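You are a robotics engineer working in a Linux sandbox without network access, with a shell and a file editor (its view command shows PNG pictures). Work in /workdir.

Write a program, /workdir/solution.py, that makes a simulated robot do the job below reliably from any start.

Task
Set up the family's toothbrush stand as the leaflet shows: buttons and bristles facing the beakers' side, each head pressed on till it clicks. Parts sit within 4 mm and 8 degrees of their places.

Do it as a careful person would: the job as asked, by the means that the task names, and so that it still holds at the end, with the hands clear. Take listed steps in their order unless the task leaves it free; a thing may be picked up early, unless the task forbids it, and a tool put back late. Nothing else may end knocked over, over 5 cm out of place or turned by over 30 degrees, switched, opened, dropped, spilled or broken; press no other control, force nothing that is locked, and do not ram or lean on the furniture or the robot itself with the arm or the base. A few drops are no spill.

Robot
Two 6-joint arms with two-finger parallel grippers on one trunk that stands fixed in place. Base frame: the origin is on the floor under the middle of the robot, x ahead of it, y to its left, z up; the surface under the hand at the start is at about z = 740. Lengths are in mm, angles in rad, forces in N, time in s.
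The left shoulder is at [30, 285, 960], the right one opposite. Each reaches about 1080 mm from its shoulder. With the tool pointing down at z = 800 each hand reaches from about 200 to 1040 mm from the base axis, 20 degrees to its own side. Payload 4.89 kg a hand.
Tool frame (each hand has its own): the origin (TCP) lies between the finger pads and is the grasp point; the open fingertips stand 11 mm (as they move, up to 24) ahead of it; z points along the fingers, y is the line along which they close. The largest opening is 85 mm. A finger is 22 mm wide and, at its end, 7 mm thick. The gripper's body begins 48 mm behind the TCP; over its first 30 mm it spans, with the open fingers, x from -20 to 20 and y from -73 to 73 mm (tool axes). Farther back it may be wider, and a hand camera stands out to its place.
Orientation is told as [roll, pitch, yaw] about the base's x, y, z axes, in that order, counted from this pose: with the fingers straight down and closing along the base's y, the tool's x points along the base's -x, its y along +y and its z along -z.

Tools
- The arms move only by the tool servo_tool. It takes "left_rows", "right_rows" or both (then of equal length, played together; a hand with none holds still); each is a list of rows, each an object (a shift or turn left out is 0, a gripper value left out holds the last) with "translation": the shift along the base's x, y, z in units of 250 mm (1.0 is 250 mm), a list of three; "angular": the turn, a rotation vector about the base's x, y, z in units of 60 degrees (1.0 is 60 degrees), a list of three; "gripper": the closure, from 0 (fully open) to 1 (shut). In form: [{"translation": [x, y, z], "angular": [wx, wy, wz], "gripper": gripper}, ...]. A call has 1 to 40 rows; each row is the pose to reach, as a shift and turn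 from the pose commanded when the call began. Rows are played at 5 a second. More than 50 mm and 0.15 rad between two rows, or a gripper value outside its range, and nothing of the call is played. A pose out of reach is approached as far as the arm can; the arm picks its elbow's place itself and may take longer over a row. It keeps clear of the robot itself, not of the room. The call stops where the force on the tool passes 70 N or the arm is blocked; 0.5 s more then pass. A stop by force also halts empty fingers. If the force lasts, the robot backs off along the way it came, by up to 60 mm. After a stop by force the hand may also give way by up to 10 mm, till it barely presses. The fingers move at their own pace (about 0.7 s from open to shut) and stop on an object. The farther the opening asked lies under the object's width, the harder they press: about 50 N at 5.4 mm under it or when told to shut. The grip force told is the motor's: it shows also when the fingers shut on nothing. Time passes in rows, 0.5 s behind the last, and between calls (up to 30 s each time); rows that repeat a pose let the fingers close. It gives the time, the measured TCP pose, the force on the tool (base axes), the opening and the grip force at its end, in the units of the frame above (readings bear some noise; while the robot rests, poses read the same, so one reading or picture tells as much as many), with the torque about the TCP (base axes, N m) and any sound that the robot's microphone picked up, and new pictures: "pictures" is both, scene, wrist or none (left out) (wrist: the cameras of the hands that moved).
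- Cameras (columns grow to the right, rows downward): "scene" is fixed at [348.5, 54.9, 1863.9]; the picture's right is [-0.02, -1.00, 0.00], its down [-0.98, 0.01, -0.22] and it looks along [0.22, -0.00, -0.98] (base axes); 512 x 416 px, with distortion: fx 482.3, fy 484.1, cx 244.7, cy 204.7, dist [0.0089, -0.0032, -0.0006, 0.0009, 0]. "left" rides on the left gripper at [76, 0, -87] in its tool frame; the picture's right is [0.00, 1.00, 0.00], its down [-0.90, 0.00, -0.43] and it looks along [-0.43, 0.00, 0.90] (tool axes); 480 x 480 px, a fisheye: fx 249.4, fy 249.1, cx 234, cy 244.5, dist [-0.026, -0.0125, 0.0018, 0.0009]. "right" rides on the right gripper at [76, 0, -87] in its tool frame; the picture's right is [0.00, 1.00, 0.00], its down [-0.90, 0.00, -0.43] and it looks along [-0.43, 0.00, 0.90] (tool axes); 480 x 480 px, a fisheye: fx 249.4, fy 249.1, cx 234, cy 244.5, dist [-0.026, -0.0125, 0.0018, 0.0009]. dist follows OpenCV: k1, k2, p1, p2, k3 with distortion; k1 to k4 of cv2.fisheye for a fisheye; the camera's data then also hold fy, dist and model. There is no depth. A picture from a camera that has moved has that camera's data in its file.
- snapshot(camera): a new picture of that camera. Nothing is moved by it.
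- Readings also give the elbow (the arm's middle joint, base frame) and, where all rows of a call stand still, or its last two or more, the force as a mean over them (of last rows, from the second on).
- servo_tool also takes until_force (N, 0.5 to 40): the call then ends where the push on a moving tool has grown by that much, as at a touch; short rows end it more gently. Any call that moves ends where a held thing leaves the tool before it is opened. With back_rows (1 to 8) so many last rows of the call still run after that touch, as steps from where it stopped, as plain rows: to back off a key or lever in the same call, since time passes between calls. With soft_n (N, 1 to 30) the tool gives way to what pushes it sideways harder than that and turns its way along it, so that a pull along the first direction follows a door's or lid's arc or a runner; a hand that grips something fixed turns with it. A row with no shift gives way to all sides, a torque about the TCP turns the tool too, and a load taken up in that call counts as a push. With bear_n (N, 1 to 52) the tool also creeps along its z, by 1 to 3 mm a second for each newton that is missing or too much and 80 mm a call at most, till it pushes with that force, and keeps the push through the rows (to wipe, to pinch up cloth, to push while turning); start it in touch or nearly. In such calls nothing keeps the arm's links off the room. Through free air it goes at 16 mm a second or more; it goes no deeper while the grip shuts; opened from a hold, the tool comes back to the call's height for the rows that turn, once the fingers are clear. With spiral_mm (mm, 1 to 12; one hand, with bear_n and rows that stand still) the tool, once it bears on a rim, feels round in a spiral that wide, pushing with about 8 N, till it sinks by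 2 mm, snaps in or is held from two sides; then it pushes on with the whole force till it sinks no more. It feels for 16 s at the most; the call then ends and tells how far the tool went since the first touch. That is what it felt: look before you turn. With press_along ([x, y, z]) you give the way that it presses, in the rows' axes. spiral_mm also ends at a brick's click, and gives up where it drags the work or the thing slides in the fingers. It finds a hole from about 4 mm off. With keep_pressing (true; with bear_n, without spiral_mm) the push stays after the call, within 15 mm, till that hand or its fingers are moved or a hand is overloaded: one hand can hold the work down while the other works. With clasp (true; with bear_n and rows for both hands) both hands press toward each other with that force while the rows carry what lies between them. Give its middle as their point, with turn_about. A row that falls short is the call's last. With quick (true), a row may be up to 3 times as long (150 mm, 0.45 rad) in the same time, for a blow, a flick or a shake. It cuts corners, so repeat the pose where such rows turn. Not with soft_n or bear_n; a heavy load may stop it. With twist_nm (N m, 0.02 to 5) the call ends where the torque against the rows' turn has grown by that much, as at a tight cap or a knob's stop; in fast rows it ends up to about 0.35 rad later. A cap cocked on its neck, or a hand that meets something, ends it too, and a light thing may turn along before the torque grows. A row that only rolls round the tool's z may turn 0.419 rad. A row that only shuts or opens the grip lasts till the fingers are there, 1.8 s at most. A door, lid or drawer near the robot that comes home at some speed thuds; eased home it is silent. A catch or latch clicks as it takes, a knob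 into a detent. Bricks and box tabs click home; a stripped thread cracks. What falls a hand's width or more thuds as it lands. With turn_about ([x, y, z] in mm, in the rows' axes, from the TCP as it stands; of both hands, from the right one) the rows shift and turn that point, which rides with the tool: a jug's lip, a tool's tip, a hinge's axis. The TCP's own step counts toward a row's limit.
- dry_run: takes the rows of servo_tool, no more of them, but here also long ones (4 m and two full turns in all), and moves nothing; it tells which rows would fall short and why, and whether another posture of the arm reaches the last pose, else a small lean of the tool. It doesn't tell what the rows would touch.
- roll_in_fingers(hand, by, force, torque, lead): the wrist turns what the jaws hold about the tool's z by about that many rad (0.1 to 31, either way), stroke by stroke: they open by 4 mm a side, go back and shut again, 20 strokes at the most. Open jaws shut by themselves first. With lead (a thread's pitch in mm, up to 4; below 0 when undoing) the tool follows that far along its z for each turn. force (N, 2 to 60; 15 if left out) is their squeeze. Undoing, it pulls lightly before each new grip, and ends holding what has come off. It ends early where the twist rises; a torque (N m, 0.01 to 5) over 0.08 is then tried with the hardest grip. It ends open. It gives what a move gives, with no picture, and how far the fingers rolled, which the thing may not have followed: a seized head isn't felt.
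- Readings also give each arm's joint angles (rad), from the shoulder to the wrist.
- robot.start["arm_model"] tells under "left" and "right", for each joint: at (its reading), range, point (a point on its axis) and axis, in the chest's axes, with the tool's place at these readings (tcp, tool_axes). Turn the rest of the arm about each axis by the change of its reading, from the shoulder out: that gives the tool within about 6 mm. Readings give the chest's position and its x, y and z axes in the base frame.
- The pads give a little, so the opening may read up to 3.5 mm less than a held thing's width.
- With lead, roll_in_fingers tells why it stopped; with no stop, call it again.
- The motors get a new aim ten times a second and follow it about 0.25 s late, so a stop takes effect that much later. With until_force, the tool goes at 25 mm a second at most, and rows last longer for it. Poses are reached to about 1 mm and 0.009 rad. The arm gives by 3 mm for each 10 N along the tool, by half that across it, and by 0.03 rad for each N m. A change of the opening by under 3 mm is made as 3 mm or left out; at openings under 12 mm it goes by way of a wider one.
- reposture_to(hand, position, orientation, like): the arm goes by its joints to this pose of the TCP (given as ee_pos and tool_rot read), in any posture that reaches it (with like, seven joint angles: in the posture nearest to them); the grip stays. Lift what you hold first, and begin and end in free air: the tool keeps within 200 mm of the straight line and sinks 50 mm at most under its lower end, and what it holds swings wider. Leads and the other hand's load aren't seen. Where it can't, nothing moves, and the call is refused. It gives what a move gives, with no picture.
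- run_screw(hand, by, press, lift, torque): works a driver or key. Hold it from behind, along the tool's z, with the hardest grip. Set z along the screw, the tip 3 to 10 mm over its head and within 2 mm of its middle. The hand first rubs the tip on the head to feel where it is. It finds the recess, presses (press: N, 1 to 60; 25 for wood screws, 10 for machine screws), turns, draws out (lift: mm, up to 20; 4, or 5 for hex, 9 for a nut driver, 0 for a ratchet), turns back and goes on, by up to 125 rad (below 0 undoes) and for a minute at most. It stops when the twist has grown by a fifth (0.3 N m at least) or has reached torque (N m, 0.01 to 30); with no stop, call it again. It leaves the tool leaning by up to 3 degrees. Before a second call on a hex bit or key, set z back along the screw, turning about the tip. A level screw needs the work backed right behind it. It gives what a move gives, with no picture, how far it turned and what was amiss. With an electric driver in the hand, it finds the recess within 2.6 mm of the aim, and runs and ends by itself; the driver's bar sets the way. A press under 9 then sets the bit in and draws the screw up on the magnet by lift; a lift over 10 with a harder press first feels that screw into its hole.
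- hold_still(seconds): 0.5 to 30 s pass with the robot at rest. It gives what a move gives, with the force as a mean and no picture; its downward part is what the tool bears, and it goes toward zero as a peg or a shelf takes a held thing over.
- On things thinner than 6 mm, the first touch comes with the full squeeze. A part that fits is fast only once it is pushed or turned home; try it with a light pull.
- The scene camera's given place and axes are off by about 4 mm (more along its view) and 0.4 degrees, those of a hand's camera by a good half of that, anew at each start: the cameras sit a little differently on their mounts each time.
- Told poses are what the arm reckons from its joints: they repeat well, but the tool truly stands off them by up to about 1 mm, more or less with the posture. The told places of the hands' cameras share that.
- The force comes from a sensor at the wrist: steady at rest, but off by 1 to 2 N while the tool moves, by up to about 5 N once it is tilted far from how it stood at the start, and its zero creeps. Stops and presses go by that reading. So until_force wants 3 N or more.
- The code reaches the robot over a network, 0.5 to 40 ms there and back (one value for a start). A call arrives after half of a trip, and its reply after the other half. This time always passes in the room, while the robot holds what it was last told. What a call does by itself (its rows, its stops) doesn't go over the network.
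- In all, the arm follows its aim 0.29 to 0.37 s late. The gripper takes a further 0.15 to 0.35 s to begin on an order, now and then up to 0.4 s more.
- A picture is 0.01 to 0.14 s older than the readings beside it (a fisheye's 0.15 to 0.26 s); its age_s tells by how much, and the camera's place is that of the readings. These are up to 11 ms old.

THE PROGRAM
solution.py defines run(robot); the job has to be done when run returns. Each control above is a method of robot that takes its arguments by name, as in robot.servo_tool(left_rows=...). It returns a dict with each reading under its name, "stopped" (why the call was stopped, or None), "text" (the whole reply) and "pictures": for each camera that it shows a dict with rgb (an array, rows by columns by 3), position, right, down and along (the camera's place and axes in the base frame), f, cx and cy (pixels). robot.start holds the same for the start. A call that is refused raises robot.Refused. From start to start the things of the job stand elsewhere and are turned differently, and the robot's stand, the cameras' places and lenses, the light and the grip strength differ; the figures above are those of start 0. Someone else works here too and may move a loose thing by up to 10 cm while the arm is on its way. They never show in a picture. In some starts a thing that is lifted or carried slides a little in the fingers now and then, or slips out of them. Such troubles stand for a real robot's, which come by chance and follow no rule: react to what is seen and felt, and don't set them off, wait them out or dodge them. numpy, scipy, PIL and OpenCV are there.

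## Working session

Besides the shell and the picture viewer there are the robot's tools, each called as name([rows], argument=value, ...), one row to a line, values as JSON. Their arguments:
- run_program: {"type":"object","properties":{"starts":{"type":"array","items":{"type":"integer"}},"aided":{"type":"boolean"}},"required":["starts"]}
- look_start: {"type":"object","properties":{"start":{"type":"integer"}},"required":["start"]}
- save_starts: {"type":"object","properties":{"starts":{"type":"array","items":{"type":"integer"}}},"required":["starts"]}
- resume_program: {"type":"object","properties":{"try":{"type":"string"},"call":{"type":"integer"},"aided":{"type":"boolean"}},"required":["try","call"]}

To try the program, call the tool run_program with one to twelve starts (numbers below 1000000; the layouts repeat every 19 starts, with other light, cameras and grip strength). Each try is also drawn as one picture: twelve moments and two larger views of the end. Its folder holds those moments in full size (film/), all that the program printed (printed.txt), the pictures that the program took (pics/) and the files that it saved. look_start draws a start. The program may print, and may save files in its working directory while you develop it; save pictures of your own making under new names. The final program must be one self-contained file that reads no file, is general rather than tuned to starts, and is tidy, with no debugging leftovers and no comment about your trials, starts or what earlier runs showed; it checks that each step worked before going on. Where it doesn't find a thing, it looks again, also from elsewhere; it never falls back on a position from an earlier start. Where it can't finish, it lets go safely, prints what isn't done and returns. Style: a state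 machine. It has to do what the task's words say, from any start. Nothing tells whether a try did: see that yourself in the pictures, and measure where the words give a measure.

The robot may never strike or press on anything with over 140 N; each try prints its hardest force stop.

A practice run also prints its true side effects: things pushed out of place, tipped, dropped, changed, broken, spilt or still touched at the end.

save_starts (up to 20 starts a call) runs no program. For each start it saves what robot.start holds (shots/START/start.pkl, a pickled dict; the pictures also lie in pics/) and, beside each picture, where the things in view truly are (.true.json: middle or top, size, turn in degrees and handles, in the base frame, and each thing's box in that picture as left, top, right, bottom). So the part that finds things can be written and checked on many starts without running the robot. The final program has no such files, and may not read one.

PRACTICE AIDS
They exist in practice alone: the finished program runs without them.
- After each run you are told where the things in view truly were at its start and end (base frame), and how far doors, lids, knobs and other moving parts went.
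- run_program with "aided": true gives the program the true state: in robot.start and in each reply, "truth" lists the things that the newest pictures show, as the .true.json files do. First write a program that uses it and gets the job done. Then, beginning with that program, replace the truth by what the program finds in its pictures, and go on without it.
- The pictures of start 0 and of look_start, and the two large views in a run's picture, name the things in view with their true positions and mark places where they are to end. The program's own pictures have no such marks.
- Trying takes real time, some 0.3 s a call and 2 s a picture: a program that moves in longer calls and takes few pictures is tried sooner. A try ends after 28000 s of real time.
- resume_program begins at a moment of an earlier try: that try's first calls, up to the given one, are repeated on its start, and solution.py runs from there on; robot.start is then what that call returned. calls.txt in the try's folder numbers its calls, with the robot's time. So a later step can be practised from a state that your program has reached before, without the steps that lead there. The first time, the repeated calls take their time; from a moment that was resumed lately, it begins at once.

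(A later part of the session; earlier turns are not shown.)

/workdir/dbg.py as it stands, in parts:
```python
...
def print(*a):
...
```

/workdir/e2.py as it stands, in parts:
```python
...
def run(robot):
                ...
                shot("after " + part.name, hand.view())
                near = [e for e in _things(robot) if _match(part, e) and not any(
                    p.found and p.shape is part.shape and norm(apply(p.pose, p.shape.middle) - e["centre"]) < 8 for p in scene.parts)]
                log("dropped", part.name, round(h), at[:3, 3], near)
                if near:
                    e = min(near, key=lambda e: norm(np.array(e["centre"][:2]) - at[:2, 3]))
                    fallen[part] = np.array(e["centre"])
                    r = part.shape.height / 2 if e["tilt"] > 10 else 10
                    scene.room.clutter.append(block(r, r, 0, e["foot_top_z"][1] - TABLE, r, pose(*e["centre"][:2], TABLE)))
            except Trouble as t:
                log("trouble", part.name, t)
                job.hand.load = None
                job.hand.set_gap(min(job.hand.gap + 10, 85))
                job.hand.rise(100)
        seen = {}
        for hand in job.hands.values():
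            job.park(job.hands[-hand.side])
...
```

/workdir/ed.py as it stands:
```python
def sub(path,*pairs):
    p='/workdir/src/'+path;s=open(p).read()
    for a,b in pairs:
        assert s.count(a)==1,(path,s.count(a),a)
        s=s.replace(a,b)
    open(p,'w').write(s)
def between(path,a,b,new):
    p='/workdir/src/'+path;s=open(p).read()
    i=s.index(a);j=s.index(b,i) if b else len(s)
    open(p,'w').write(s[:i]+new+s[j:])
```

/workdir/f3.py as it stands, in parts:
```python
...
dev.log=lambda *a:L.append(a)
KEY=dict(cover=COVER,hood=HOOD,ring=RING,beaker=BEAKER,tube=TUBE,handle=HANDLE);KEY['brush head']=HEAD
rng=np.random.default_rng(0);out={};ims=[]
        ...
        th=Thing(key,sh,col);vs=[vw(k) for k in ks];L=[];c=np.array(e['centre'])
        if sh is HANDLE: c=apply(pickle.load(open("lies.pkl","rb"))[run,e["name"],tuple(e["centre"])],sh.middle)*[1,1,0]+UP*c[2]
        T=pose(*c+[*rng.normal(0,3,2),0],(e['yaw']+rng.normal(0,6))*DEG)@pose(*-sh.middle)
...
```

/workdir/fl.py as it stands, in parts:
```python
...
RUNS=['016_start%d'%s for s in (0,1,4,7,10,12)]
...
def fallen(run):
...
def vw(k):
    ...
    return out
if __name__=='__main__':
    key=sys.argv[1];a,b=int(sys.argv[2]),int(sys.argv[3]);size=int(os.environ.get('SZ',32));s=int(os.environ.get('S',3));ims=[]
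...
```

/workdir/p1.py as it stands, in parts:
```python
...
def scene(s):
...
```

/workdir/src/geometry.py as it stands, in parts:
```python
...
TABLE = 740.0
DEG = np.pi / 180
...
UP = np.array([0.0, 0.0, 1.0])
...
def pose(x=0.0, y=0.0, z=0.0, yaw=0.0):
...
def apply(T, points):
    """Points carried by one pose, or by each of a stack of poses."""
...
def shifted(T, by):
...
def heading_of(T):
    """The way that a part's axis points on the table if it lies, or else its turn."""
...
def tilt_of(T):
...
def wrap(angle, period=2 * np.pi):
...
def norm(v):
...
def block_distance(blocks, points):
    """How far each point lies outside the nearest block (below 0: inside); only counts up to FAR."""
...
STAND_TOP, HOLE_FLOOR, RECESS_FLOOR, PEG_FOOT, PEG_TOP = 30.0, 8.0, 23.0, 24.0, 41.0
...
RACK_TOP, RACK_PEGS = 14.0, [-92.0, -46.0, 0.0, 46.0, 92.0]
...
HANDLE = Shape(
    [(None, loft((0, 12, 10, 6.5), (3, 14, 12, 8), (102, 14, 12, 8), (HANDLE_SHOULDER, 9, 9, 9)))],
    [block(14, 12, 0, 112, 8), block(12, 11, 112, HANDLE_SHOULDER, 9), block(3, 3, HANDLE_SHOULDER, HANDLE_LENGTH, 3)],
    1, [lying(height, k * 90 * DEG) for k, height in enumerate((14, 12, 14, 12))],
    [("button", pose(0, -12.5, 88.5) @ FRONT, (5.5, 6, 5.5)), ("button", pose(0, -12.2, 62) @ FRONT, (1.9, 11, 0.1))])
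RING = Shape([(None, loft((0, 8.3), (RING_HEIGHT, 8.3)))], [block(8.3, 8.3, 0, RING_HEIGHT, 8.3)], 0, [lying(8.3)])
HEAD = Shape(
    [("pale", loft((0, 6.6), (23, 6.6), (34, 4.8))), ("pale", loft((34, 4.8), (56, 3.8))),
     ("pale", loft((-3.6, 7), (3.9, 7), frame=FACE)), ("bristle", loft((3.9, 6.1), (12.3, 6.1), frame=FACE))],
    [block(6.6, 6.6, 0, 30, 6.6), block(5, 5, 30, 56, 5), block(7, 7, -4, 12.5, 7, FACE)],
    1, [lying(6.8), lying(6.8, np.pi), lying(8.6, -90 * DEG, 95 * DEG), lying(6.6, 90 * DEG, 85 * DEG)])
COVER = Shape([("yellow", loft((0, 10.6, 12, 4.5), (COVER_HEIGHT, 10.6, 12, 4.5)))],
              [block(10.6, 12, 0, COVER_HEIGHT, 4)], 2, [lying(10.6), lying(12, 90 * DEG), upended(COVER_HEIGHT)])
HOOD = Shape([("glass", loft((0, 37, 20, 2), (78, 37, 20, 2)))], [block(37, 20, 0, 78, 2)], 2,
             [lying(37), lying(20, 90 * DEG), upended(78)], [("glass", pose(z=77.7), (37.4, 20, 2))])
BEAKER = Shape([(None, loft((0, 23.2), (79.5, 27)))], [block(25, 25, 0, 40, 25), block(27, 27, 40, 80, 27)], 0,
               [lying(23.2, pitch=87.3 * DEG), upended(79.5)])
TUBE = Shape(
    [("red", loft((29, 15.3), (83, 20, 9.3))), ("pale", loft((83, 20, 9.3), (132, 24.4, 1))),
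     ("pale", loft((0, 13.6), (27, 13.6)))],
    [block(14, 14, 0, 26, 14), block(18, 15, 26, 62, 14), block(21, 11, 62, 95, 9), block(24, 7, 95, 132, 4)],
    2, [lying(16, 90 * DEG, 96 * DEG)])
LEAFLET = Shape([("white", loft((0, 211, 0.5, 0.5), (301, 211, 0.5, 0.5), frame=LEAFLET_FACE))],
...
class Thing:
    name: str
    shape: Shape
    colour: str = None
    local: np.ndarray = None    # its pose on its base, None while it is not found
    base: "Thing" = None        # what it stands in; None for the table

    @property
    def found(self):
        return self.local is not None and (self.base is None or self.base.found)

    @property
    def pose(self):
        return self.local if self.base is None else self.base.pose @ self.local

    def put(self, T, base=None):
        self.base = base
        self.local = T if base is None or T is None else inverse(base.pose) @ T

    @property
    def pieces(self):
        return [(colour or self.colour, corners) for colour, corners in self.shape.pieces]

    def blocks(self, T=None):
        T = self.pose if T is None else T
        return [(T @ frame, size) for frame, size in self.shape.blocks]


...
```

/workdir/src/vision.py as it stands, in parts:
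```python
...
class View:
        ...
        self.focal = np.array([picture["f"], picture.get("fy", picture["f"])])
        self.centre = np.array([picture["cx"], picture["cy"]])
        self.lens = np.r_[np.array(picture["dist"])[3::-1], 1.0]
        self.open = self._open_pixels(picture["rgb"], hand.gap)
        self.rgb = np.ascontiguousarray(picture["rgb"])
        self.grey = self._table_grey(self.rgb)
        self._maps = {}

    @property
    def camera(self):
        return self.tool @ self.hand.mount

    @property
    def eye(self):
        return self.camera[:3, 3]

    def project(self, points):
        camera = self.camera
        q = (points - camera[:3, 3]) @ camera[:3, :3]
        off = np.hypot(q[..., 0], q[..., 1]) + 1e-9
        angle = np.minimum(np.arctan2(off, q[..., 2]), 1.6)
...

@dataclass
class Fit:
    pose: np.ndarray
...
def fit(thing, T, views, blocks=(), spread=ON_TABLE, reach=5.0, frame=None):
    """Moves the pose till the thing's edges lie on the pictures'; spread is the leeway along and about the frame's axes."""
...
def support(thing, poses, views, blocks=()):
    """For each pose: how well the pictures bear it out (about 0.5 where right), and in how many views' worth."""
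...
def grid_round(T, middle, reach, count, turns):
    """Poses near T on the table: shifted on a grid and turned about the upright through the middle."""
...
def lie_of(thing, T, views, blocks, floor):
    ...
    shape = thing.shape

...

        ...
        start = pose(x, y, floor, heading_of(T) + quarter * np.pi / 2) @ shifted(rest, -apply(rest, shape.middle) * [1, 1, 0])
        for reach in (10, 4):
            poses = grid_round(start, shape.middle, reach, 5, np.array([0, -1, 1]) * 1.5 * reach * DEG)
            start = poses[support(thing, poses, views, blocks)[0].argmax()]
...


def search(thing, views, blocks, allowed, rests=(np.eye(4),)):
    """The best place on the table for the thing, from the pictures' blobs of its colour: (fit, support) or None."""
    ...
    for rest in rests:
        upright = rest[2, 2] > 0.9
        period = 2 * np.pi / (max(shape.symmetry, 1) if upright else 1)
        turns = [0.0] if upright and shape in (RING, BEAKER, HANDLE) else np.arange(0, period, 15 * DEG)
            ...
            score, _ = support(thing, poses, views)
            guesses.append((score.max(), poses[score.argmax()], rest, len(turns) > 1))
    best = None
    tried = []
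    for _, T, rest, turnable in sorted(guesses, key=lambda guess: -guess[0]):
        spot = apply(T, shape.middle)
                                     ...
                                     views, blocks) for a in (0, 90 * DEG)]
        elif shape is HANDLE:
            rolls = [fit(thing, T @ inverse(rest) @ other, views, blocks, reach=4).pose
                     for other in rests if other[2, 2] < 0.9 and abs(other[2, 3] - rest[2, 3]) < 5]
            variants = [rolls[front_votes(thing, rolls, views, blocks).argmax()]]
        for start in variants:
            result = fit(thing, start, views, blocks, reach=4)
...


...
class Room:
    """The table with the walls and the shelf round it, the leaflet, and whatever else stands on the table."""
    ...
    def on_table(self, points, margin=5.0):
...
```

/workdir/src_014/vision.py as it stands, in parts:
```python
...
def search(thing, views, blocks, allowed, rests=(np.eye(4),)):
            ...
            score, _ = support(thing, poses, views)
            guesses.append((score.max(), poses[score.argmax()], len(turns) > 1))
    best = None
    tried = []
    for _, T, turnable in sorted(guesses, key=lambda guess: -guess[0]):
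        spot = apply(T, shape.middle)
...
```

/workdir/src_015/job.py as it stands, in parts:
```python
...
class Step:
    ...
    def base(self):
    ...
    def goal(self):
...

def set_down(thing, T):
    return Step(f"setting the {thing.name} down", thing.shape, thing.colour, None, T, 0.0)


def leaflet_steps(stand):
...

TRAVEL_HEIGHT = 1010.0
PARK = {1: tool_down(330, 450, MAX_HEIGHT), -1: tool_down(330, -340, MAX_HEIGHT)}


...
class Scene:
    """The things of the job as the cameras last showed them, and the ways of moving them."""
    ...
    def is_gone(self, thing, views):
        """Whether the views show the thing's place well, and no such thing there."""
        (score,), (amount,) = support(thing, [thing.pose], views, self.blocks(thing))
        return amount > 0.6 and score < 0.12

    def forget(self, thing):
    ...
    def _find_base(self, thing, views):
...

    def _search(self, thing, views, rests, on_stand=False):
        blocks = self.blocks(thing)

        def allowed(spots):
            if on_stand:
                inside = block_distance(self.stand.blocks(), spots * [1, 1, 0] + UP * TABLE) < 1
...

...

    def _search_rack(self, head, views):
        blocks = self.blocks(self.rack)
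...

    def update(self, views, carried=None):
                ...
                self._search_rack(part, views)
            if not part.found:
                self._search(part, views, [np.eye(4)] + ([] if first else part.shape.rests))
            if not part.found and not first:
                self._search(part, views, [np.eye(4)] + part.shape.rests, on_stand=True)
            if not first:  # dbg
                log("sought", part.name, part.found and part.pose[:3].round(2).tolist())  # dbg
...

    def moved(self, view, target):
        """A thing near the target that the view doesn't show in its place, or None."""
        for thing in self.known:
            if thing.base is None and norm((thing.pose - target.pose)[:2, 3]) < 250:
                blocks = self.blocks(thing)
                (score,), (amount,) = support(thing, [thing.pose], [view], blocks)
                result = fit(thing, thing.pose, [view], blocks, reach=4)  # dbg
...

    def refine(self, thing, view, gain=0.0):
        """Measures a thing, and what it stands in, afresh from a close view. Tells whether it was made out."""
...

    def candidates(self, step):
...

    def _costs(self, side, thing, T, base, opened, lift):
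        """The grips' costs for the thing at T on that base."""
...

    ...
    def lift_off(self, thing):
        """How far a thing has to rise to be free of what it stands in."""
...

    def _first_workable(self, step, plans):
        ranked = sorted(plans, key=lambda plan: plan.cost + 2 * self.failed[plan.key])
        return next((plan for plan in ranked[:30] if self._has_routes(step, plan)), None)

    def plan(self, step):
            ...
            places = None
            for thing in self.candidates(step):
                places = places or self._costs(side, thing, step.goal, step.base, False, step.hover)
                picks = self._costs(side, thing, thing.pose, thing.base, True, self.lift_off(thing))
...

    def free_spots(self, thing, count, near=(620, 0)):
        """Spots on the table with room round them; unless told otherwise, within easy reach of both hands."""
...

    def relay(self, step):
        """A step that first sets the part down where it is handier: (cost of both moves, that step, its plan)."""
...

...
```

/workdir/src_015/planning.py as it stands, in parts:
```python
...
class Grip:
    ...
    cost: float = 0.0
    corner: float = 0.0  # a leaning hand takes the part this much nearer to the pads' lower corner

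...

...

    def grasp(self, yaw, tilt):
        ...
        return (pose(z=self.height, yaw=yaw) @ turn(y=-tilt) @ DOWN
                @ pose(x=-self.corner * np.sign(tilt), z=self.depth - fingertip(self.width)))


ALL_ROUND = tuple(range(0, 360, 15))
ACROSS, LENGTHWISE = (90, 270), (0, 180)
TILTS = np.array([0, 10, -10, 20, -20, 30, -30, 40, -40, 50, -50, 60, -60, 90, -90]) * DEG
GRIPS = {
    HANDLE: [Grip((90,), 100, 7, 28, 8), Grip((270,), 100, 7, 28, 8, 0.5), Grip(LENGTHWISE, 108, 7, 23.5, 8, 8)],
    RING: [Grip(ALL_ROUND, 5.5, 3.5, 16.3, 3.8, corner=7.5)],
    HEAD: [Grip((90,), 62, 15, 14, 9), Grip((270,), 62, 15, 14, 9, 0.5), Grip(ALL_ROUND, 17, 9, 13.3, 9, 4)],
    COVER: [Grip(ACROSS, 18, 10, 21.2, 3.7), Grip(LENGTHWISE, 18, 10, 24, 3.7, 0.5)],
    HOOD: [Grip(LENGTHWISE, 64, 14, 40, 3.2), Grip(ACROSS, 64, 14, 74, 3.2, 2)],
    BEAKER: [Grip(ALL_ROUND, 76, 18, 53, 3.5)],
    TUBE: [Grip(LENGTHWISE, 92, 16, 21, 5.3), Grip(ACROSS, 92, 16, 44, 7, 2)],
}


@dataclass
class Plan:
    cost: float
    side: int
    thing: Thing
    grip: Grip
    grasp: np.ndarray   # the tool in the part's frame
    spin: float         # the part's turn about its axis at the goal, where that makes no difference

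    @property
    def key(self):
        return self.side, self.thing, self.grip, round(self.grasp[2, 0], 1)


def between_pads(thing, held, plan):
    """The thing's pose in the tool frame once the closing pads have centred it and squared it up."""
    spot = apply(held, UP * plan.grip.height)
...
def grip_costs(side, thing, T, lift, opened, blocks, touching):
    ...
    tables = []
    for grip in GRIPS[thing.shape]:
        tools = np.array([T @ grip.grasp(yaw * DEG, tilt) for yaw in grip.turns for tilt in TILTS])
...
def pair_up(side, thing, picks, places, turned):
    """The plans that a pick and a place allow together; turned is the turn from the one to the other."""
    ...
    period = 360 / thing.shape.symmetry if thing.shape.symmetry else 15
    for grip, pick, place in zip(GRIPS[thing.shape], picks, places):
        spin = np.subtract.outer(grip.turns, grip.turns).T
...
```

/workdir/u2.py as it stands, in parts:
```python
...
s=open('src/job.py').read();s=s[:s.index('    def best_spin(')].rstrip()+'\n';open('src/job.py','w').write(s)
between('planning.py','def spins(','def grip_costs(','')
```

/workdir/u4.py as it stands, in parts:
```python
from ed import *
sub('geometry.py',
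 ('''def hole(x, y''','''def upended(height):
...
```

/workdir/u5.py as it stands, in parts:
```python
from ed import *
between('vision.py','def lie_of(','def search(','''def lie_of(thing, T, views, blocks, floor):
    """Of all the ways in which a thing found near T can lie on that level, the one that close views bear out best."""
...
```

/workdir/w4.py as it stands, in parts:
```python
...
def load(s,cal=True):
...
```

View /workdir/v/a.png

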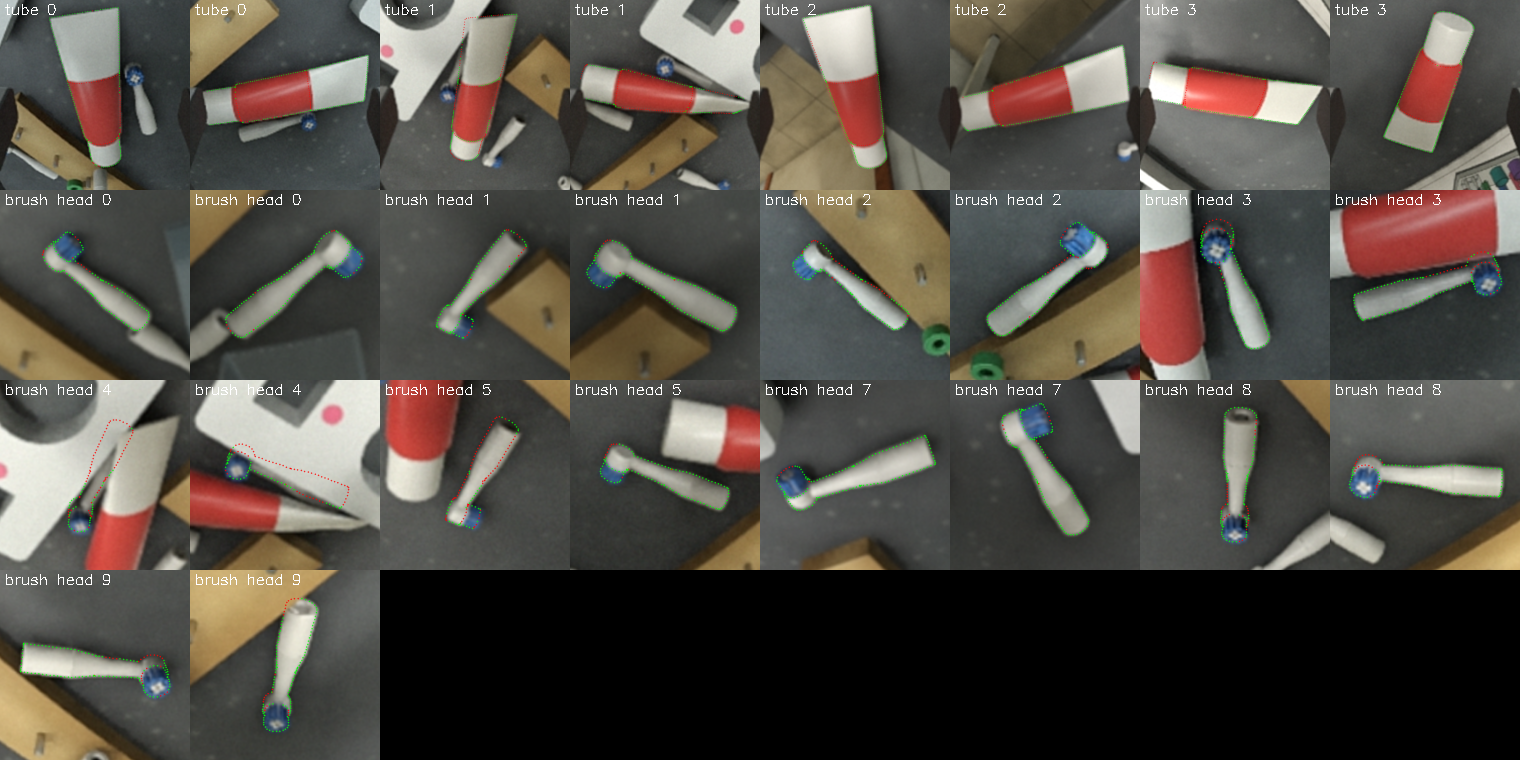

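```bash
cd /workdir && cat > u6.py <<'E'
from ed import *
sub('geometry.py',('[lying(16, 90 * DEG, 96 * DEG)]','[lying(19, 90 * DEG, 96 * DEG)]'),
 ('''    base: "Thing" = None        # what it stands in; None for the table
''','''    base: "Thing" = None        # what it stands in; None if it is loose
    doubtful: bool = False      # whether it takes a closer look to tell how it lies
'''),
 ('''    @property
    def pieces(self):''','''    @property
    def upright(self):
        return tilt_of(self.pose) < 20 * DEG

    @property
    def pieces(self):'''))
between('vision.py','''        elif shape is HANDLE:
            rolls''','''        for start in variants:''','')
sub('vision.py',('for _, T, rest, turnable in sorted','for _, T, turnable in sorted'),('poses[score.argmax()], rest, len(turns) > 1','poses[score.argmax()], len(turns) > 1'),
 ('''        upright = rest[2, 2] > 0.9
''','''        upright = abs(rest[2, 2]) > 0.9
'''))
between('planning.py','GRIPS = {','@dataclass\nclass Plan','''GRIPS = {
    HANDLE: [Grip((90,), 100, 7, 28, 8), Grip((270,), 100, 7, 28, 8, 0.5), Grip(LENGTHWISE, 108, 7, 23.5, 8, 8)],
    RING: [Grip(ALL_ROUND, 5.5, 3.5, 16.3, 3.8, corner=7.5)],
    HEAD: [Grip((90,), 62, 15, 14, 9), Grip((270,), 62, 15, 14, 9, 0.5), Grip(ALL_ROUND, 17, 9, 13.3, 9, 4)],
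    COVER: [Grip(ACROSS, 18, 10, 21.2, 3.7), Grip(LENGTHWISE, 18, 10, 24, 3.7, 0.5)],
    HOOD: [Grip(LENGTHWISE, 64, 14, 40, 3.2), Grip(ACROSS, 64, 14, 74, 3.2, 2)],
    BEAKER: [Grip(ALL_ROUND, 76, 18, 53, 3.5)],
    TUBE: [Grip(LENGTHWISE, 92, 16, 21, 5.3), Grip(ACROSS, 92, 16, 44, 7, 2)],
}
# for a part that has fallen over: shallow, so that the fingertips stay off the table
RIGHTING_GRIPS = {
    HANDLE: [Grip(ACROSS, 85, 7, 28, 8, corner=-4), Grip(LENGTHWISE, 85, 7, 24, 8, corner=-4)],
    RING: [Grip(ALL_ROUND, 6.5, 4.5, 16.3, 3.8, corner=-6)],
    HEAD: [Grip(ALL_ROUND, 17, 3.7, 13.3, 9, corner=-7.2)],
    COVER: [Grip(turns, height, 6.2, width, 3.7, corner=-4.8)
            for turns, width in ((ACROSS, 21.2), (LENGTHWISE, 24)) for height in (18, 10)],
    HOOD: [Grip(turns, height, 10, width, 3.2) for turns, width in ((ACROSS, 74), (LENGTHWISE, 40)) for height in (55, 25)],
    BEAKER: [Grip(ALL_ROUND, 62, 12, 52.3, 3.5), Grip(ALL_ROUND, 20, 12, 48.3, 3.5)],
    TUBE: [Grip(ACROSS, 60, 7, 36, 5.3, corner=-4)],
}


def grips_of(thing):
    return (GRIPS if thing.upright else RIGHTING_GRIPS)[thing.shape]


''')
sub('planning.py',
 ("corner: float = 0.0  # a leaning hand takes the part this much nearer to the pads' lower corner","corner: float = 0.0  # a leaning hand takes the part this much nearer to the pads' corner on its foot's side"),
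 ('''@ pose(x=-self.corner * np.sign(tilt), z=self.depth''','''@ pose(x=-self.corner * np.sign(np.sin(2 * tilt).round(3)), z=self.depth'''),
 ('TILTS = np.array([0, 10, -10, 20, -20, 30, -30, 40, -40, 50, -50, 60, -60, 90, -90]) * DEG',
  'TILTS = np.array([0] + [side * angle for angle in (10, 20, 30, 40, 50, 60, 90, 120, 135, 150) for side in (1, -1)]) * DEG'),
 ('    for grip in GRIPS[thing.shape]:','    for grip in grips_of(thing):'),
 ('in zip(GRIPS[thing.shape], picks, places)','in zip(grips_of(thing), picks, places)'))
sub('job.py',
 ('''def set_down(thing, T):
    return Step(f"setting the {thing.name} down", thing.shape, thing.colour, None, T, 0.0)''',
  '''def set_down(thing, T):
    """The step of putting a part on the table. The fingers that right a ring stand out under it, so it drops the last bit."""
    drop = 10.0 if thing.shape is RING and not thing.upright else 0.0
    return Step(f"setting the {thing.name} down", thing.shape, thing.colour, None, shifted(T, UP * drop), 0.0)'''),
 ('''        (score,), (amount,) = support(thing, [thing.pose], views, self.blocks(thing))
        return amount > 0.6 and score < 0.12
''','''        blocks = self.blocks(thing)
        (score,), (amount,) = support(thing, [thing.pose], views, blocks)
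        return amount > 0.6 and score < 0.12 and fit(thing, thing.pose, views, blocks, reach=3).share < 0.4
'''))
between('job.py','    def _search(self','    def _search_rack','''    def level_at(self, points):
        """The height of what a loose thing would lie on at each point: the table, the rack or the stand."""
        low = np.asarray(points) * [1, 1, 0] + UP * (TABLE + 1)
        on = [top * (block_distance(base.blocks(), low) < 0) for base, top in ((self.stand, STAND_TOP), (self.rack, RACK_TOP))
              if base.found]
        return TABLE + np.max(on + [np.zeros(len(low))], 0)

    def _search(self, thing, views, rests, level=TABLE):
        blocks = self.blocks(thing)

        def allowed(spots):
            return self.room.on_table(spots) & (self.level_at(spots) == level) & (block_distance(blocks, spots) > 2)

        best = search(thing, views, blocks, allowed, [pose(z=level - TABLE) @ rest for rest in rests])
        if best:
            thing.put(best[0].pose)

''')
between('job.py','''            if not part.found:
                self._search(part, views, [np.eye(4)] +''','''            if not first:  # dbg''','''            for level in (TABLE,) if first else (TABLE, TABLE + RACK_TOP, TABLE + STAND_TOP):
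                if not part.found:
                    self._search(part, views, [np.eye(4)] + ([] if first else part.shape.rests), level)
                    part.doubtful = not first
''')
between('job.py','    def moved(self','    def refine(self','''    def moved(self, view, target):
        """A thing near the target that the view doesn't show in its place, or None."""
        near = [thing for thing in self.known if thing.base is None and norm((thing.pose - target.pose)[:2, 3]) < 250]
        return next((thing for thing in near if self.is_gone(thing, [view])), None)

''')
sub('job.py',('''            for thing in self.candidates(step):
                places = places''','''            for thing in self.standing(step):
                places = places'''),
 ('''    def _costs(self''','''    def standing(self, step):
        return [thing for thing in self.candidates(step) if thing.upright]

    def _costs(self'''))
between('job.py','    def relay(self',None,'''    def _moves(self, thing, rests, yaws, count):
        """Ways of putting a loose thing elsewhere on the table: (that step, its plans)."""
        picks = {side: self._costs(side, thing, thing.pose, thing.base, True, self.lift_off(thing)) for side in (1, -1)}
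        for spot, yaw, rest in itertools.product(self.free_spots(thing, count), yaws, rests):
            stop = set_down(thing, pose(*spot, yaw) @ rest)
            plans = [plan for side, pick in picks.items() if any(np.isfinite(table).any() for table in pick)
                     for plan in pair_up(side, thing, pick, self._costs(side, thing, stop.goal, None, True, 30), 0.0)]
            if plans:
                yield stop, plans

    def _cheapest(self, options):
        """Of (added cost, step, plans), the first that can be done: (whole cost, step, plan)."""
        ranked = [(extra + min(self._rank(plan) for plan in plans), stop, plans) for extra, stop, plans in options]
        for cost, stop, plans in sorted(ranked, key=lambda option: option[0])[:8]:
            plan = np.isfinite(cost) and self._first_workable(stop, plans)
            if plan:
                return cost, stop, plan
        return np.inf, None, None

    def relay(self, step):
        """A move that first sets the part down where it is handier: (cost of both moves, that step, its plan)."""
        options = []
        for thing in self.standing(step)[:2]:
            places = {side: self._costs(side, thing, step.goal, step.base, False, step.hover) for side in (1, -1)}
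            for stop, plans in self._moves(thing, [np.eye(4)], EIGHTHS if thing.shape.symmetry else [0], 2):
                onward = [plan.cost for side, place in places.items()
                          for plan in pair_up(side, thing, self._costs(side, thing, stop.goal, None, True, 30), place, 0.0)]
                options.append((min(onward, default=np.inf), stop, plans))
        return self._cheapest(options)

    def righting(self, thing):
        """A move that stands a fallen part up, or else lays it where that is easier: (step, plan)."""
        lying = [rest for rest in thing.shape.rests if rest[2, 2] > -0.5]
        ways = [(0, [np.eye(4)], EIGHTHS), (9, lying, [np.pi])]
        return self._cheapest([(extra, *move) for extra, rests, yaws in ways for move in self._moves(thing, rests, yaws, 3)])[1:]

    def choose(self, step):
        """The next move towards doing the step: (step, plan), directly or by way of the table."""
        plan = self.plan(step)
        if plan is None or plan.cost > 8:
            cost, stop, first = self.relay(step)
            if cost + 2 < (plan.cost if plan else np.inf):
                return stop, first
        for thing in self.candidates(step):
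            if plan is None and not thing.upright:
                stop, first = self.righting(thing)
                if first:
                    return stop, first
        return step, plan
''')
sub('job.py',('''    def _first_workable(self, step, plans):
        ranked = sorted(plans, key=lambda plan: plan.cost + 2 * self.failed[plan.key])
        return next((plan for plan in ranked[:30] if''','''    def _rank(self, plan):
        return plan.cost + 2 * self.failed[plan.key]

    def _first_workable(self, step, plans):
        return next((plan for plan in sorted(plans, key=self._rank)[:30] if'''),
 ('''TRAVEL_HEIGHT = 1010.0
''','''TRAVEL_HEIGHT = 1010.0
EIGHTHS = np.arange(0, 360, 45) * DEG
'''))
E
python u6.py; cat p1.py | head -30; cat > f4.py <<'E'
from fl import *
import dev
dev.log=lambda *a:None
lies=pickle.load(open('lies.pkl','rb'))
def shape_of(n): return next(s for k,s in (('brush head',HEAD),('handle',HANDLE),('cover',COVER),('hood',HOOD),('ring',RING),('beaker',BEAKER),('tube',TUBE)) if k in n and not (k=='brush head' and 'handle' in n))
def build(run):
    d=fallen(run);S=[k for k in d['data'] if k['tag']=='survey'];vs=[vw(k) for k in S]
    sc=Scene();sc.room=Room(vs);sc.room.table=d['table'];sc.room.leaflet.local=d['leaflet'];sc.stand.put(d['stand']);sc.rack.put(d['rack'])
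    sc._find_base(sc.stand,vs);sc._find_base(sc.rack,vs)
    es={}
    for k in S:
        for e in k['truth']: es[e['name'],tuple(e['centre'])]=e
    out=[]
    for (n,c),e in es.items():
        if 'stand' in n or 'rack' in n or c[2]<730 or 'leaflet' in n: continue
        try: sh=shape_of(n)
        except StopIteration: continue
        col=n.split()[0] if sh in (RING,HANDLE,BEAKER) else None
        if any(p.found and p.shape is sh and norm(p.centre-np.array(c))<5 for p in sc.parts): continue
        p=next((p for p in sc.parts if p.shape is sh and p.colour==col and not p.found),None)
        if p is None: continue
        T=next((T for (r,n2,c2),T in lies.items() if r==run and n2==n and norm(np.subtract(c2,c))<4),None)
        if T is None and e['tilt']<5: T=pose(c[0],c[1],e['foot_top_z'][0],e['yaw']*DEG)
        if T is None: continue
        p.put(T);p.centre=np.array(c);out.append((p,e))
    return sc,vs,out
if __name__=='__main__':
  for run in RUNS:
    sc,vs,out=build(run);o=[]
    for p,e in out:
        if p.shape is HEAD and e['tilt']<5: continue
        T=p.pose;p.put(None);t0=time.time()
        for level in (TABLE,TABLE+RACK_TOP,TABLE+STAND_TOP):
            if not p.found: sc._search(p,vs,[np.eye(4)]+p.shape.rests,level)
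        err=norm(apply(p.pose,p.shape.middle)-apply(T,p.shape.middle)) if p.found else -1
        h=wrap(heading_of(p.pose)-heading_of(T),np.pi/2)/DEG if p.found else 0
        o.append(f"{p.name}/{e['tilt']}:{err:.0f},{h:.0f}"+(' !!' if not 0<=err<10 else ''));p.put(T)
    print(run,' | '.join(o))
E
python f3.py tube > /dev/null; python f4.py
```

```text
from dev import *
W=pickle.load(open('worlds.pkl','rb'))
class R0: pass
def scene(s):
    sc=Scene();w=W[s];r=R0();r.table,r.walls,r.blocks=w['table'],w['walls'],w['blocks'];r.on_table=lambda p,m=5:Room.on_table(r,p,m);sc.room=r
    key={'toothbrush':HANDLE,'rinsing':BEAKER,'tube':TUBE,'hood':HOOD,'cover':COVER,'marker':RING,'head':HEAD}
    for n,c,T in w['things']:
        if n=='stand': sc.stand.put(T)
        elif n=='rack': sc.rack.put(T)
        else:
            p=[p for p in sc.parts if not p.found and p.shape is key[n.split()[-1]] and p.colour==c][0];p.put(T,sc.rack if n=='head' else None)
    return sc
def desc(p):
    G=p.grasp;t=np.degrees(np.arctan2(-(G[2,0]),-G[2,2]))
    return f"{'L' if p.side>0 else 'R'}{GRIPS[p.thing.shape].index(p.grip)}{'%+.0f'%t if abs(t)>1 else ''}({p.cost:.1f})"
if __name__=='__main__':
  for s in map(int,sys.argv[1:]):
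    sc=scene(s);o=[];t0=time.time()
    for st in sc.steps:
        txt=''
        for k in range(3):
            st2,p=sc.choose(st)
            if p is None: txt+=' NONE!!';th=sc.candidates(st)[0];th.put(st.goal,st.base);st.thing=th;break
            txt+=desc(p);p.thing.put(st2.goal@pose(yaw=p.spin),st2.base)
            if st2 is st: st.thing=p.thing;break
            txt+='>>'
        o.append(st.thing.name.split()[-1][:2]+':'+txt)
    print(s,' '.join(o),round(time.time()-t0,1),flush=True)
016_start0 pink handle/0:0,0 | pink ring/180:1,17 | cover/90:241,24 !! | blue handle/90:14,-0 !! | blue ring/0:0,-11 | cover/0:1,1 | green handle/90:1,-0 | green ring/180:0,39 | cover/90:1,-1 | purple beaker/87:1,0 | teal beaker/0:1,-40 | hood/0:0,0
016_start1 pink handle/90:9,0 | pink ring/180:1,-38 | cover/90:0,1 | blue handle/90:6,0 | blue ring/0:1,-34 | cover/90:1,-0 | green handle/90:16,-0 !! | green ring/0:2,-27 | cover/0:1,1 | purple beaker/87:2,3 | teal beaker/87:0,-0 | hood/90:1,1 | tube/0:0,0 | head/90:194,31 !! | head/90:1,0
016_start4 pink handle/90:1,0 | pink ring/180:0,-11 | cover/90:1,-1 | blue handle/90:1,0 | blue ring/90:1,0 | cover/90:1,-1 | green handle/0:1,2 | green ring/180:1,-19 | cover/90:0,0 | hood/90:1,-1 | tube/96:1,0 | head/90:1,-1 | head/95:1,0
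016_start7 pink handle/90:0,-0 | blue handle/0:1,1 | blue ring/90:0,-35 | green handle/90:1,0 | green ring/180:0,1 | cover/90:1,5 | purple beaker/87:0,-0 | teal beaker/0:1,27 | tube/89:2,0 | head/95:147,-17 !! | head/90:1,-0
016_start10 pink handle/82:11,1 !! | pink ring/180:0,38 | blue handle/73:19,3 !! | blue ring/180:1,24 | cover/90:0,1 | green handle/0:1,4 | green ring/90:1,7 | cover/180:1,-4 | purple beaker/87:0,0 | teal beaker/87:1,1 | hood/90:4,2 | tube/96:0,-0 | head/90:250,-13 !!
016_start12 pink handle/90:0,0 | pink ring/90:0,-35 | cover/90:0,0 | blue handle/90:2,0 | blue ring/0:0,-32 | cover/90:1,0 | green handle/90:1,0 | green ring/90:0,-1 | cover/90:0,-1 | teal beaker/88:2,3 | hood/78:11,-1 !! | tube/96:1,-0 | head/95:231,29 !! | head/95:161,37 !!
```

```bash
cd /workdir && python - <<'E'
from ed import *
sub('vision.py',('''        for reach in (10, 4):
            poses = grid_round(start, shape.middle, reach, 5, np.array([0, -1, 1]) * 1.5 * reach * DEG)''',
'''        for reach in (8 + 0.12 * shape.height, 7, 3):
            poses = grid_round(start, shape.middle, reach, 5, np.array([0, -1, 1]) * min(1.5 * reach, 12) * DEG)'''))
E
cat > f5.py <<'E'
from f4 import *
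for run in RUNS:
    sc,vs,out=build(run)
    H={tuple(e['centre']):e['tilt'] for k in fallen(run)['data'] if k['tag']=='survey' for e in k['truth'] if e['name']=='brush head'}
    for p in sc.parts:
        if p.shape is HEAD: p.put(None)
    o=[]
    for p in sc.parts:
        if p.shape is HEAD:
            sc._search_rack(p,vs);how='rack'
            for level in (TABLE,TABLE+RACK_TOP,TABLE+STAND_TOP):
                if not p.found: sc._search(p,vs,[np.eye(4)]+p.shape.rests,level);how=level
            o.append(p.found and (how,apply(p.pose,HEAD.middle).round().tolist(),round(tilt_of(p.pose)/DEG)))
    print(run,H,'\n    ',o)
E
python f5.py
cat > f6.py <<'E'
from p1 import *
import dev;dev.log=lambda *a:None
rng=np.random.default_rng(int(sys.argv[1]));N=int(sys.argv[2])
kinds=dict(handle=HANDLE,ring=RING,head=HEAD,cover=COVER,hood=HOOD,beaker=BEAKER,tube=TUBE)
def d2(p):
    G=p.grasp;return f"{'L' if p.side>0 else 'R'}{grips_of(p.thing).index(p.grip)}{np.degrees(np.arctan2(-(G[2,0]),-G[2,2])):+.0f}({p.cost:.1f})"
for name in sys.argv[3:] or kinds:
  sh=kinds[name]
  for ri,rest in enumerate(sh.rests):
    o=[];t0=time.time()
    for n in range(N):
        s=int(rng.integers(19));sc=scene(s)
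        for st in sc.steps:
            if st.shape is sh: break
            th=sc.candidates(st)[0];th.put(st.goal,st.base);st.thing=th
        th=sc.candidates(st)[0]
        for other in sc.candidates(st)[1:]: st.stray=th
        while True:
            T=pose(*(th.pose[:2,3]+rng.normal(0,60,2)),TABLE,rng.uniform(0,7))@shifted(rest,-apply(rest,sh.middle)*[1,1,0])
            P=apply(T,sh.corners)
            if block_distance(sc.blocks(th),P).min()>1 and sc.room.on_table(P).all(): break
        th.put(T);txt=f'[{s}:{T[0,3]:.0f},{T[1,3]:.0f}]'
        for k in range(4):
            if th.upright: break
            st2,p=sc.righting(th)
            if p is None: txt+='NONE!!';break
            txt+=d2(p)+'>';th.put(st2.goal@pose(yaw=p.spin))
        else: txt+='LOOP!!'
        o.append(txt)
    print(name,ri,' '.join(o),f'{(time.time()-t0)/N:.1f}s',flush=True)
E
python f6.py 0 5
```

```text
016_start0 {(672.0, -148.0, 788.0): 0, (648.0, -182.0, 788.0): 0} 
     [('rack', [675.0, -149.0, 788.0], 0), (740.0, [669.0, -375.0, 746.0], 95), (740.0, [591.0, -209.0, 747.0], 90), (740.0, [696.0, -312.0, 747.0], 90), (740.0, [650.0, -182.0, 774.0], 0)]
016_start1 {(683.0, -313.0, 747.0): 90, (599.0, -239.0, 747.0): 90} 
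     [(740.0, [598.0, -236.0, 747.0], 90), (740.0, [538.0, -446.0, 746.0], 95), (740.0, [691.0, -433.0, 746.0], 95), (740.0, [676.0, -385.0, 747.0], 90), (740.0, [680.0, -313.0, 746.0], 95)]
016_start4 {(508.0, -171.0, 747.0): 90, (642.0, -188.0, 749.0): 95} 
     [('rack', [531.0, -318.0, 788.0], 0), ('rack', [535.0, -272.0, 788.0], 0), (740.0, [510.0, -170.0, 747.0], 90), (740.0, [642.0, -189.0, 746.0], 95), (754.0, [556.0, -228.0, 788.0], 0)]
016_start7 {(679.0, -155.0, 749.0): 95, (642.0, -245.0, 747.0): 90, (793.0, -242.0, 747.0): 90} 
     [(740.0, [641.0, -241.0, 747.0], 90), (740.0, [794.0, -243.0, 747.0], 90), (740.0, [668.0, -368.0, 747.0], 90), (740.0, [667.0, -371.0, 746.0], 95), (740.0, [882.0, -363.0, 746.0], 95)]
016_start10 {(760.0, -54.0, 747.0): 90, (688.0, -167.0, 788.0): 0} 
     [('rack', [692.0, -167.0, 788.0], 0), ('rack', [691.0, -167.0, 788.0], 0), (740.0, [553.0, -199.0, 747.0], 90), (740.0, [578.0, -151.0, 747.0], 90), (740.0, [759.0, -57.0, 747.0], 90)]
016_start12 {(531.0, -208.0, 749.0): 95, (645.0, -266.0, 749.0): 95} 
     [(740.0, [614.0, -424.0, 747.0], 90), (740.0, [514.0, -268.0, 747.0], 90), (740.0, [645.0, -266.0, 746.0], 95), (740.0, [530.0, -208.0, 746.0], 95), (740.0, [582.0, -323.0, 750.0], 85)]
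handle 0 [16:747,473]L1+90(0.0)>R1-40(7.5)> [12:721,518]NONE!! [18:811,438]NONE!! [13:577,271]L1+90(4.3)>L1+40(6.6)> [0:712,543]L1+90(0.0)>L1+40(6.6)> 1.3s
handle 1 [10:825,482]NONE!! [4:654,360]NONE!! [11:606,545]L0+90(0.0)>L0+90(0.0)>L0+90(0.0)>L0+90(0.0)>LOOP!! [13:761,365]L0+50(6.7)> [7:721,326]L0+60(8.0)> 1.2s
handle 2 [1:865,225]L1+40(6.6)> [17:863,438]L1+90(0.0)>L1+90(0.0)>L1+90(0.0)>L1+90(0.0)>LOOP!! [6:1009,332]NONE!! [16:865,436]L1+40(6.6)> [10:760,435]L1+40(6.6)> 1.0s
handle 3 [2:716,320]L0+40(6.6)> [17:693,502]L0+50(6.9)> [1:883,395]L0+40(6.6)> [12:792,476]L0+90(0.5)>L0+90(0.0)>L0+90(0.0)>L0+90(0.0)>LOOP!! [2:680,478]L0+50(6.6)> 1.2s
ring 0 [11:579,219]L0+50(6.7)> [18:547,111]R0+40(6.6)> [5:451,-3]R0+90(0.0)>R0+50(6.8)> [13:985,-316]NONE!! [16:760,-180]R0-90(1.4)>L0+50(6.7)> 5.9s
head 0 [0:589,-440]R0+90(0.0)>L0+50(7.7)> [16:806,-399]R0+50(6.7)> [15:815,-379]R0-90(1.0)>L0+40(6.6)> [15:650,-237]R0+40(6.6)> [13:765,-384]R0-120(9.3)>L0+40(6.6)> 7.1s
head 1 [11:521,-82]L0+50(12.1)> [1:675,-483]R0+90(2.0)>L0+90(0.6)>R0-40(7.2)> [3:714,-413]R0+40(6.6)> [16:709,-447]R0+40(8.7)> [8:791,-227]R0+90(0.2)>R0+50(6.8)> 7.8s
head 2 [5:681,-259]R0+60(8.6)>R0+90(0.5)>R0+90(0.5)>R0+90(0.5)>LOOP!! [5:549,-360]R0+50(7.3)> [16:603,-390]R0+50(7.3)> [0:646,-387]R0+90(5.5)>R0+90(0.5)>R0+90(0.5)>R0+90(0.5)>LOOP!! [13:642,-288]R0+90(1.3)>L0+50(7.3)> 14.3s
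head 3 [10:779,-396]R0+50(6.2)> [14:571,-464]R0+40(5.9)> [1:725,-504]R0+50(6.2)> [1:553,-498]R0+40(6.0)> [12:674,-476]R0+40(5.9)> 3.3s
cover 0 [12:459,502]L2+50(6.6)> [9:491,478]L2-60(10.6)> [17:429,377]L2+40(6.6)> [18:817,216]L2+90(0.0)>L2+40(6.6)> [1:657,408]L2+40(6.6)> 1.8s
cover 1 [7:822,329]L0+90(0.0)>L0+40(6.6)> [6:532,316]L0+50(6.7)> [5:557,214]R0+90(0.0)>R0+50(8.5)> [16:845,463]L0+50(7.0)> [5:514,302]R0+90(0.0)>R0+50(8.5)> 3.2s
cover 2 [18:839,82]R1-135(7.6)>L0+40(6.6)> [2:596,246]L3+135(7.0)>L2+40(6.6)> [13:568,415]R3-135(7.6)>L2+40(6.6)> [8:719,363]NONE!! [9:466,348]NONE!! 3.1s
hood 0 [9:536,-240]R2+40(6.6)> [0:519,-135]R2+50(6.6)> [14:849,-300]R2+60(7.9)> [2:869,-387]R2+50(7.0)> [11:529,-297]R2+40(6.6)> 1.8s
hood 1 [17:647,-129]R1+50(6.9)> [12:484,-438]R1+50(6.6)> [6:779,-311]R1+90(0.3)>R0+40(6.6)> [14:808,-188]R0+40(6.6)> [10:633,-501]R0+40(6.6)> 2.2s
hood 2 [11:489,-236]L3-135(7.1)>L2+40(6.6)> [4:462,-138]R0-135(7.6)>L1+50(6.6)> [13:886,-27]R0-135(7.6)>L0+40(6.6)> [13:795,-7]R0-135(7.6)>L0+40(6.6)> [5:779,-198]R1-135(7.2)>R0-50(7.2)> 4.2s
beaker 0 [11:416,410]L0+40(6.2)> [7:652,384]L0+40(6.2)> [12:613,386]L0+50(6.4)> [6:500,34]L1-60(8.6)> [3:757,229]L1+90(0.3)>L1+50(6.4)> 12.2s
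beaker 1 [18:918,291]L0+120(8.5)>L0+40(6.2)> [1:545,363]L0+135(7.2)>L0+40(6.2)> [17:581,488]R1-135(7.8)>L0+40(6.2)> [6:511,121]L1-135(7.6)>R0+40(6.2)> [11:528,402]L0+135(7.6)>L0+40(6.2)> 22.9s
tube 0 [13:711,66]L0+50(7.4)> [18:513,-217]L0+50(7.4)> [4:393,-169]L0+50(7.4)> [7:557,-237]R0+50(7.4)> [18:485,-73]R0+50(7.4)> 0.6s
```

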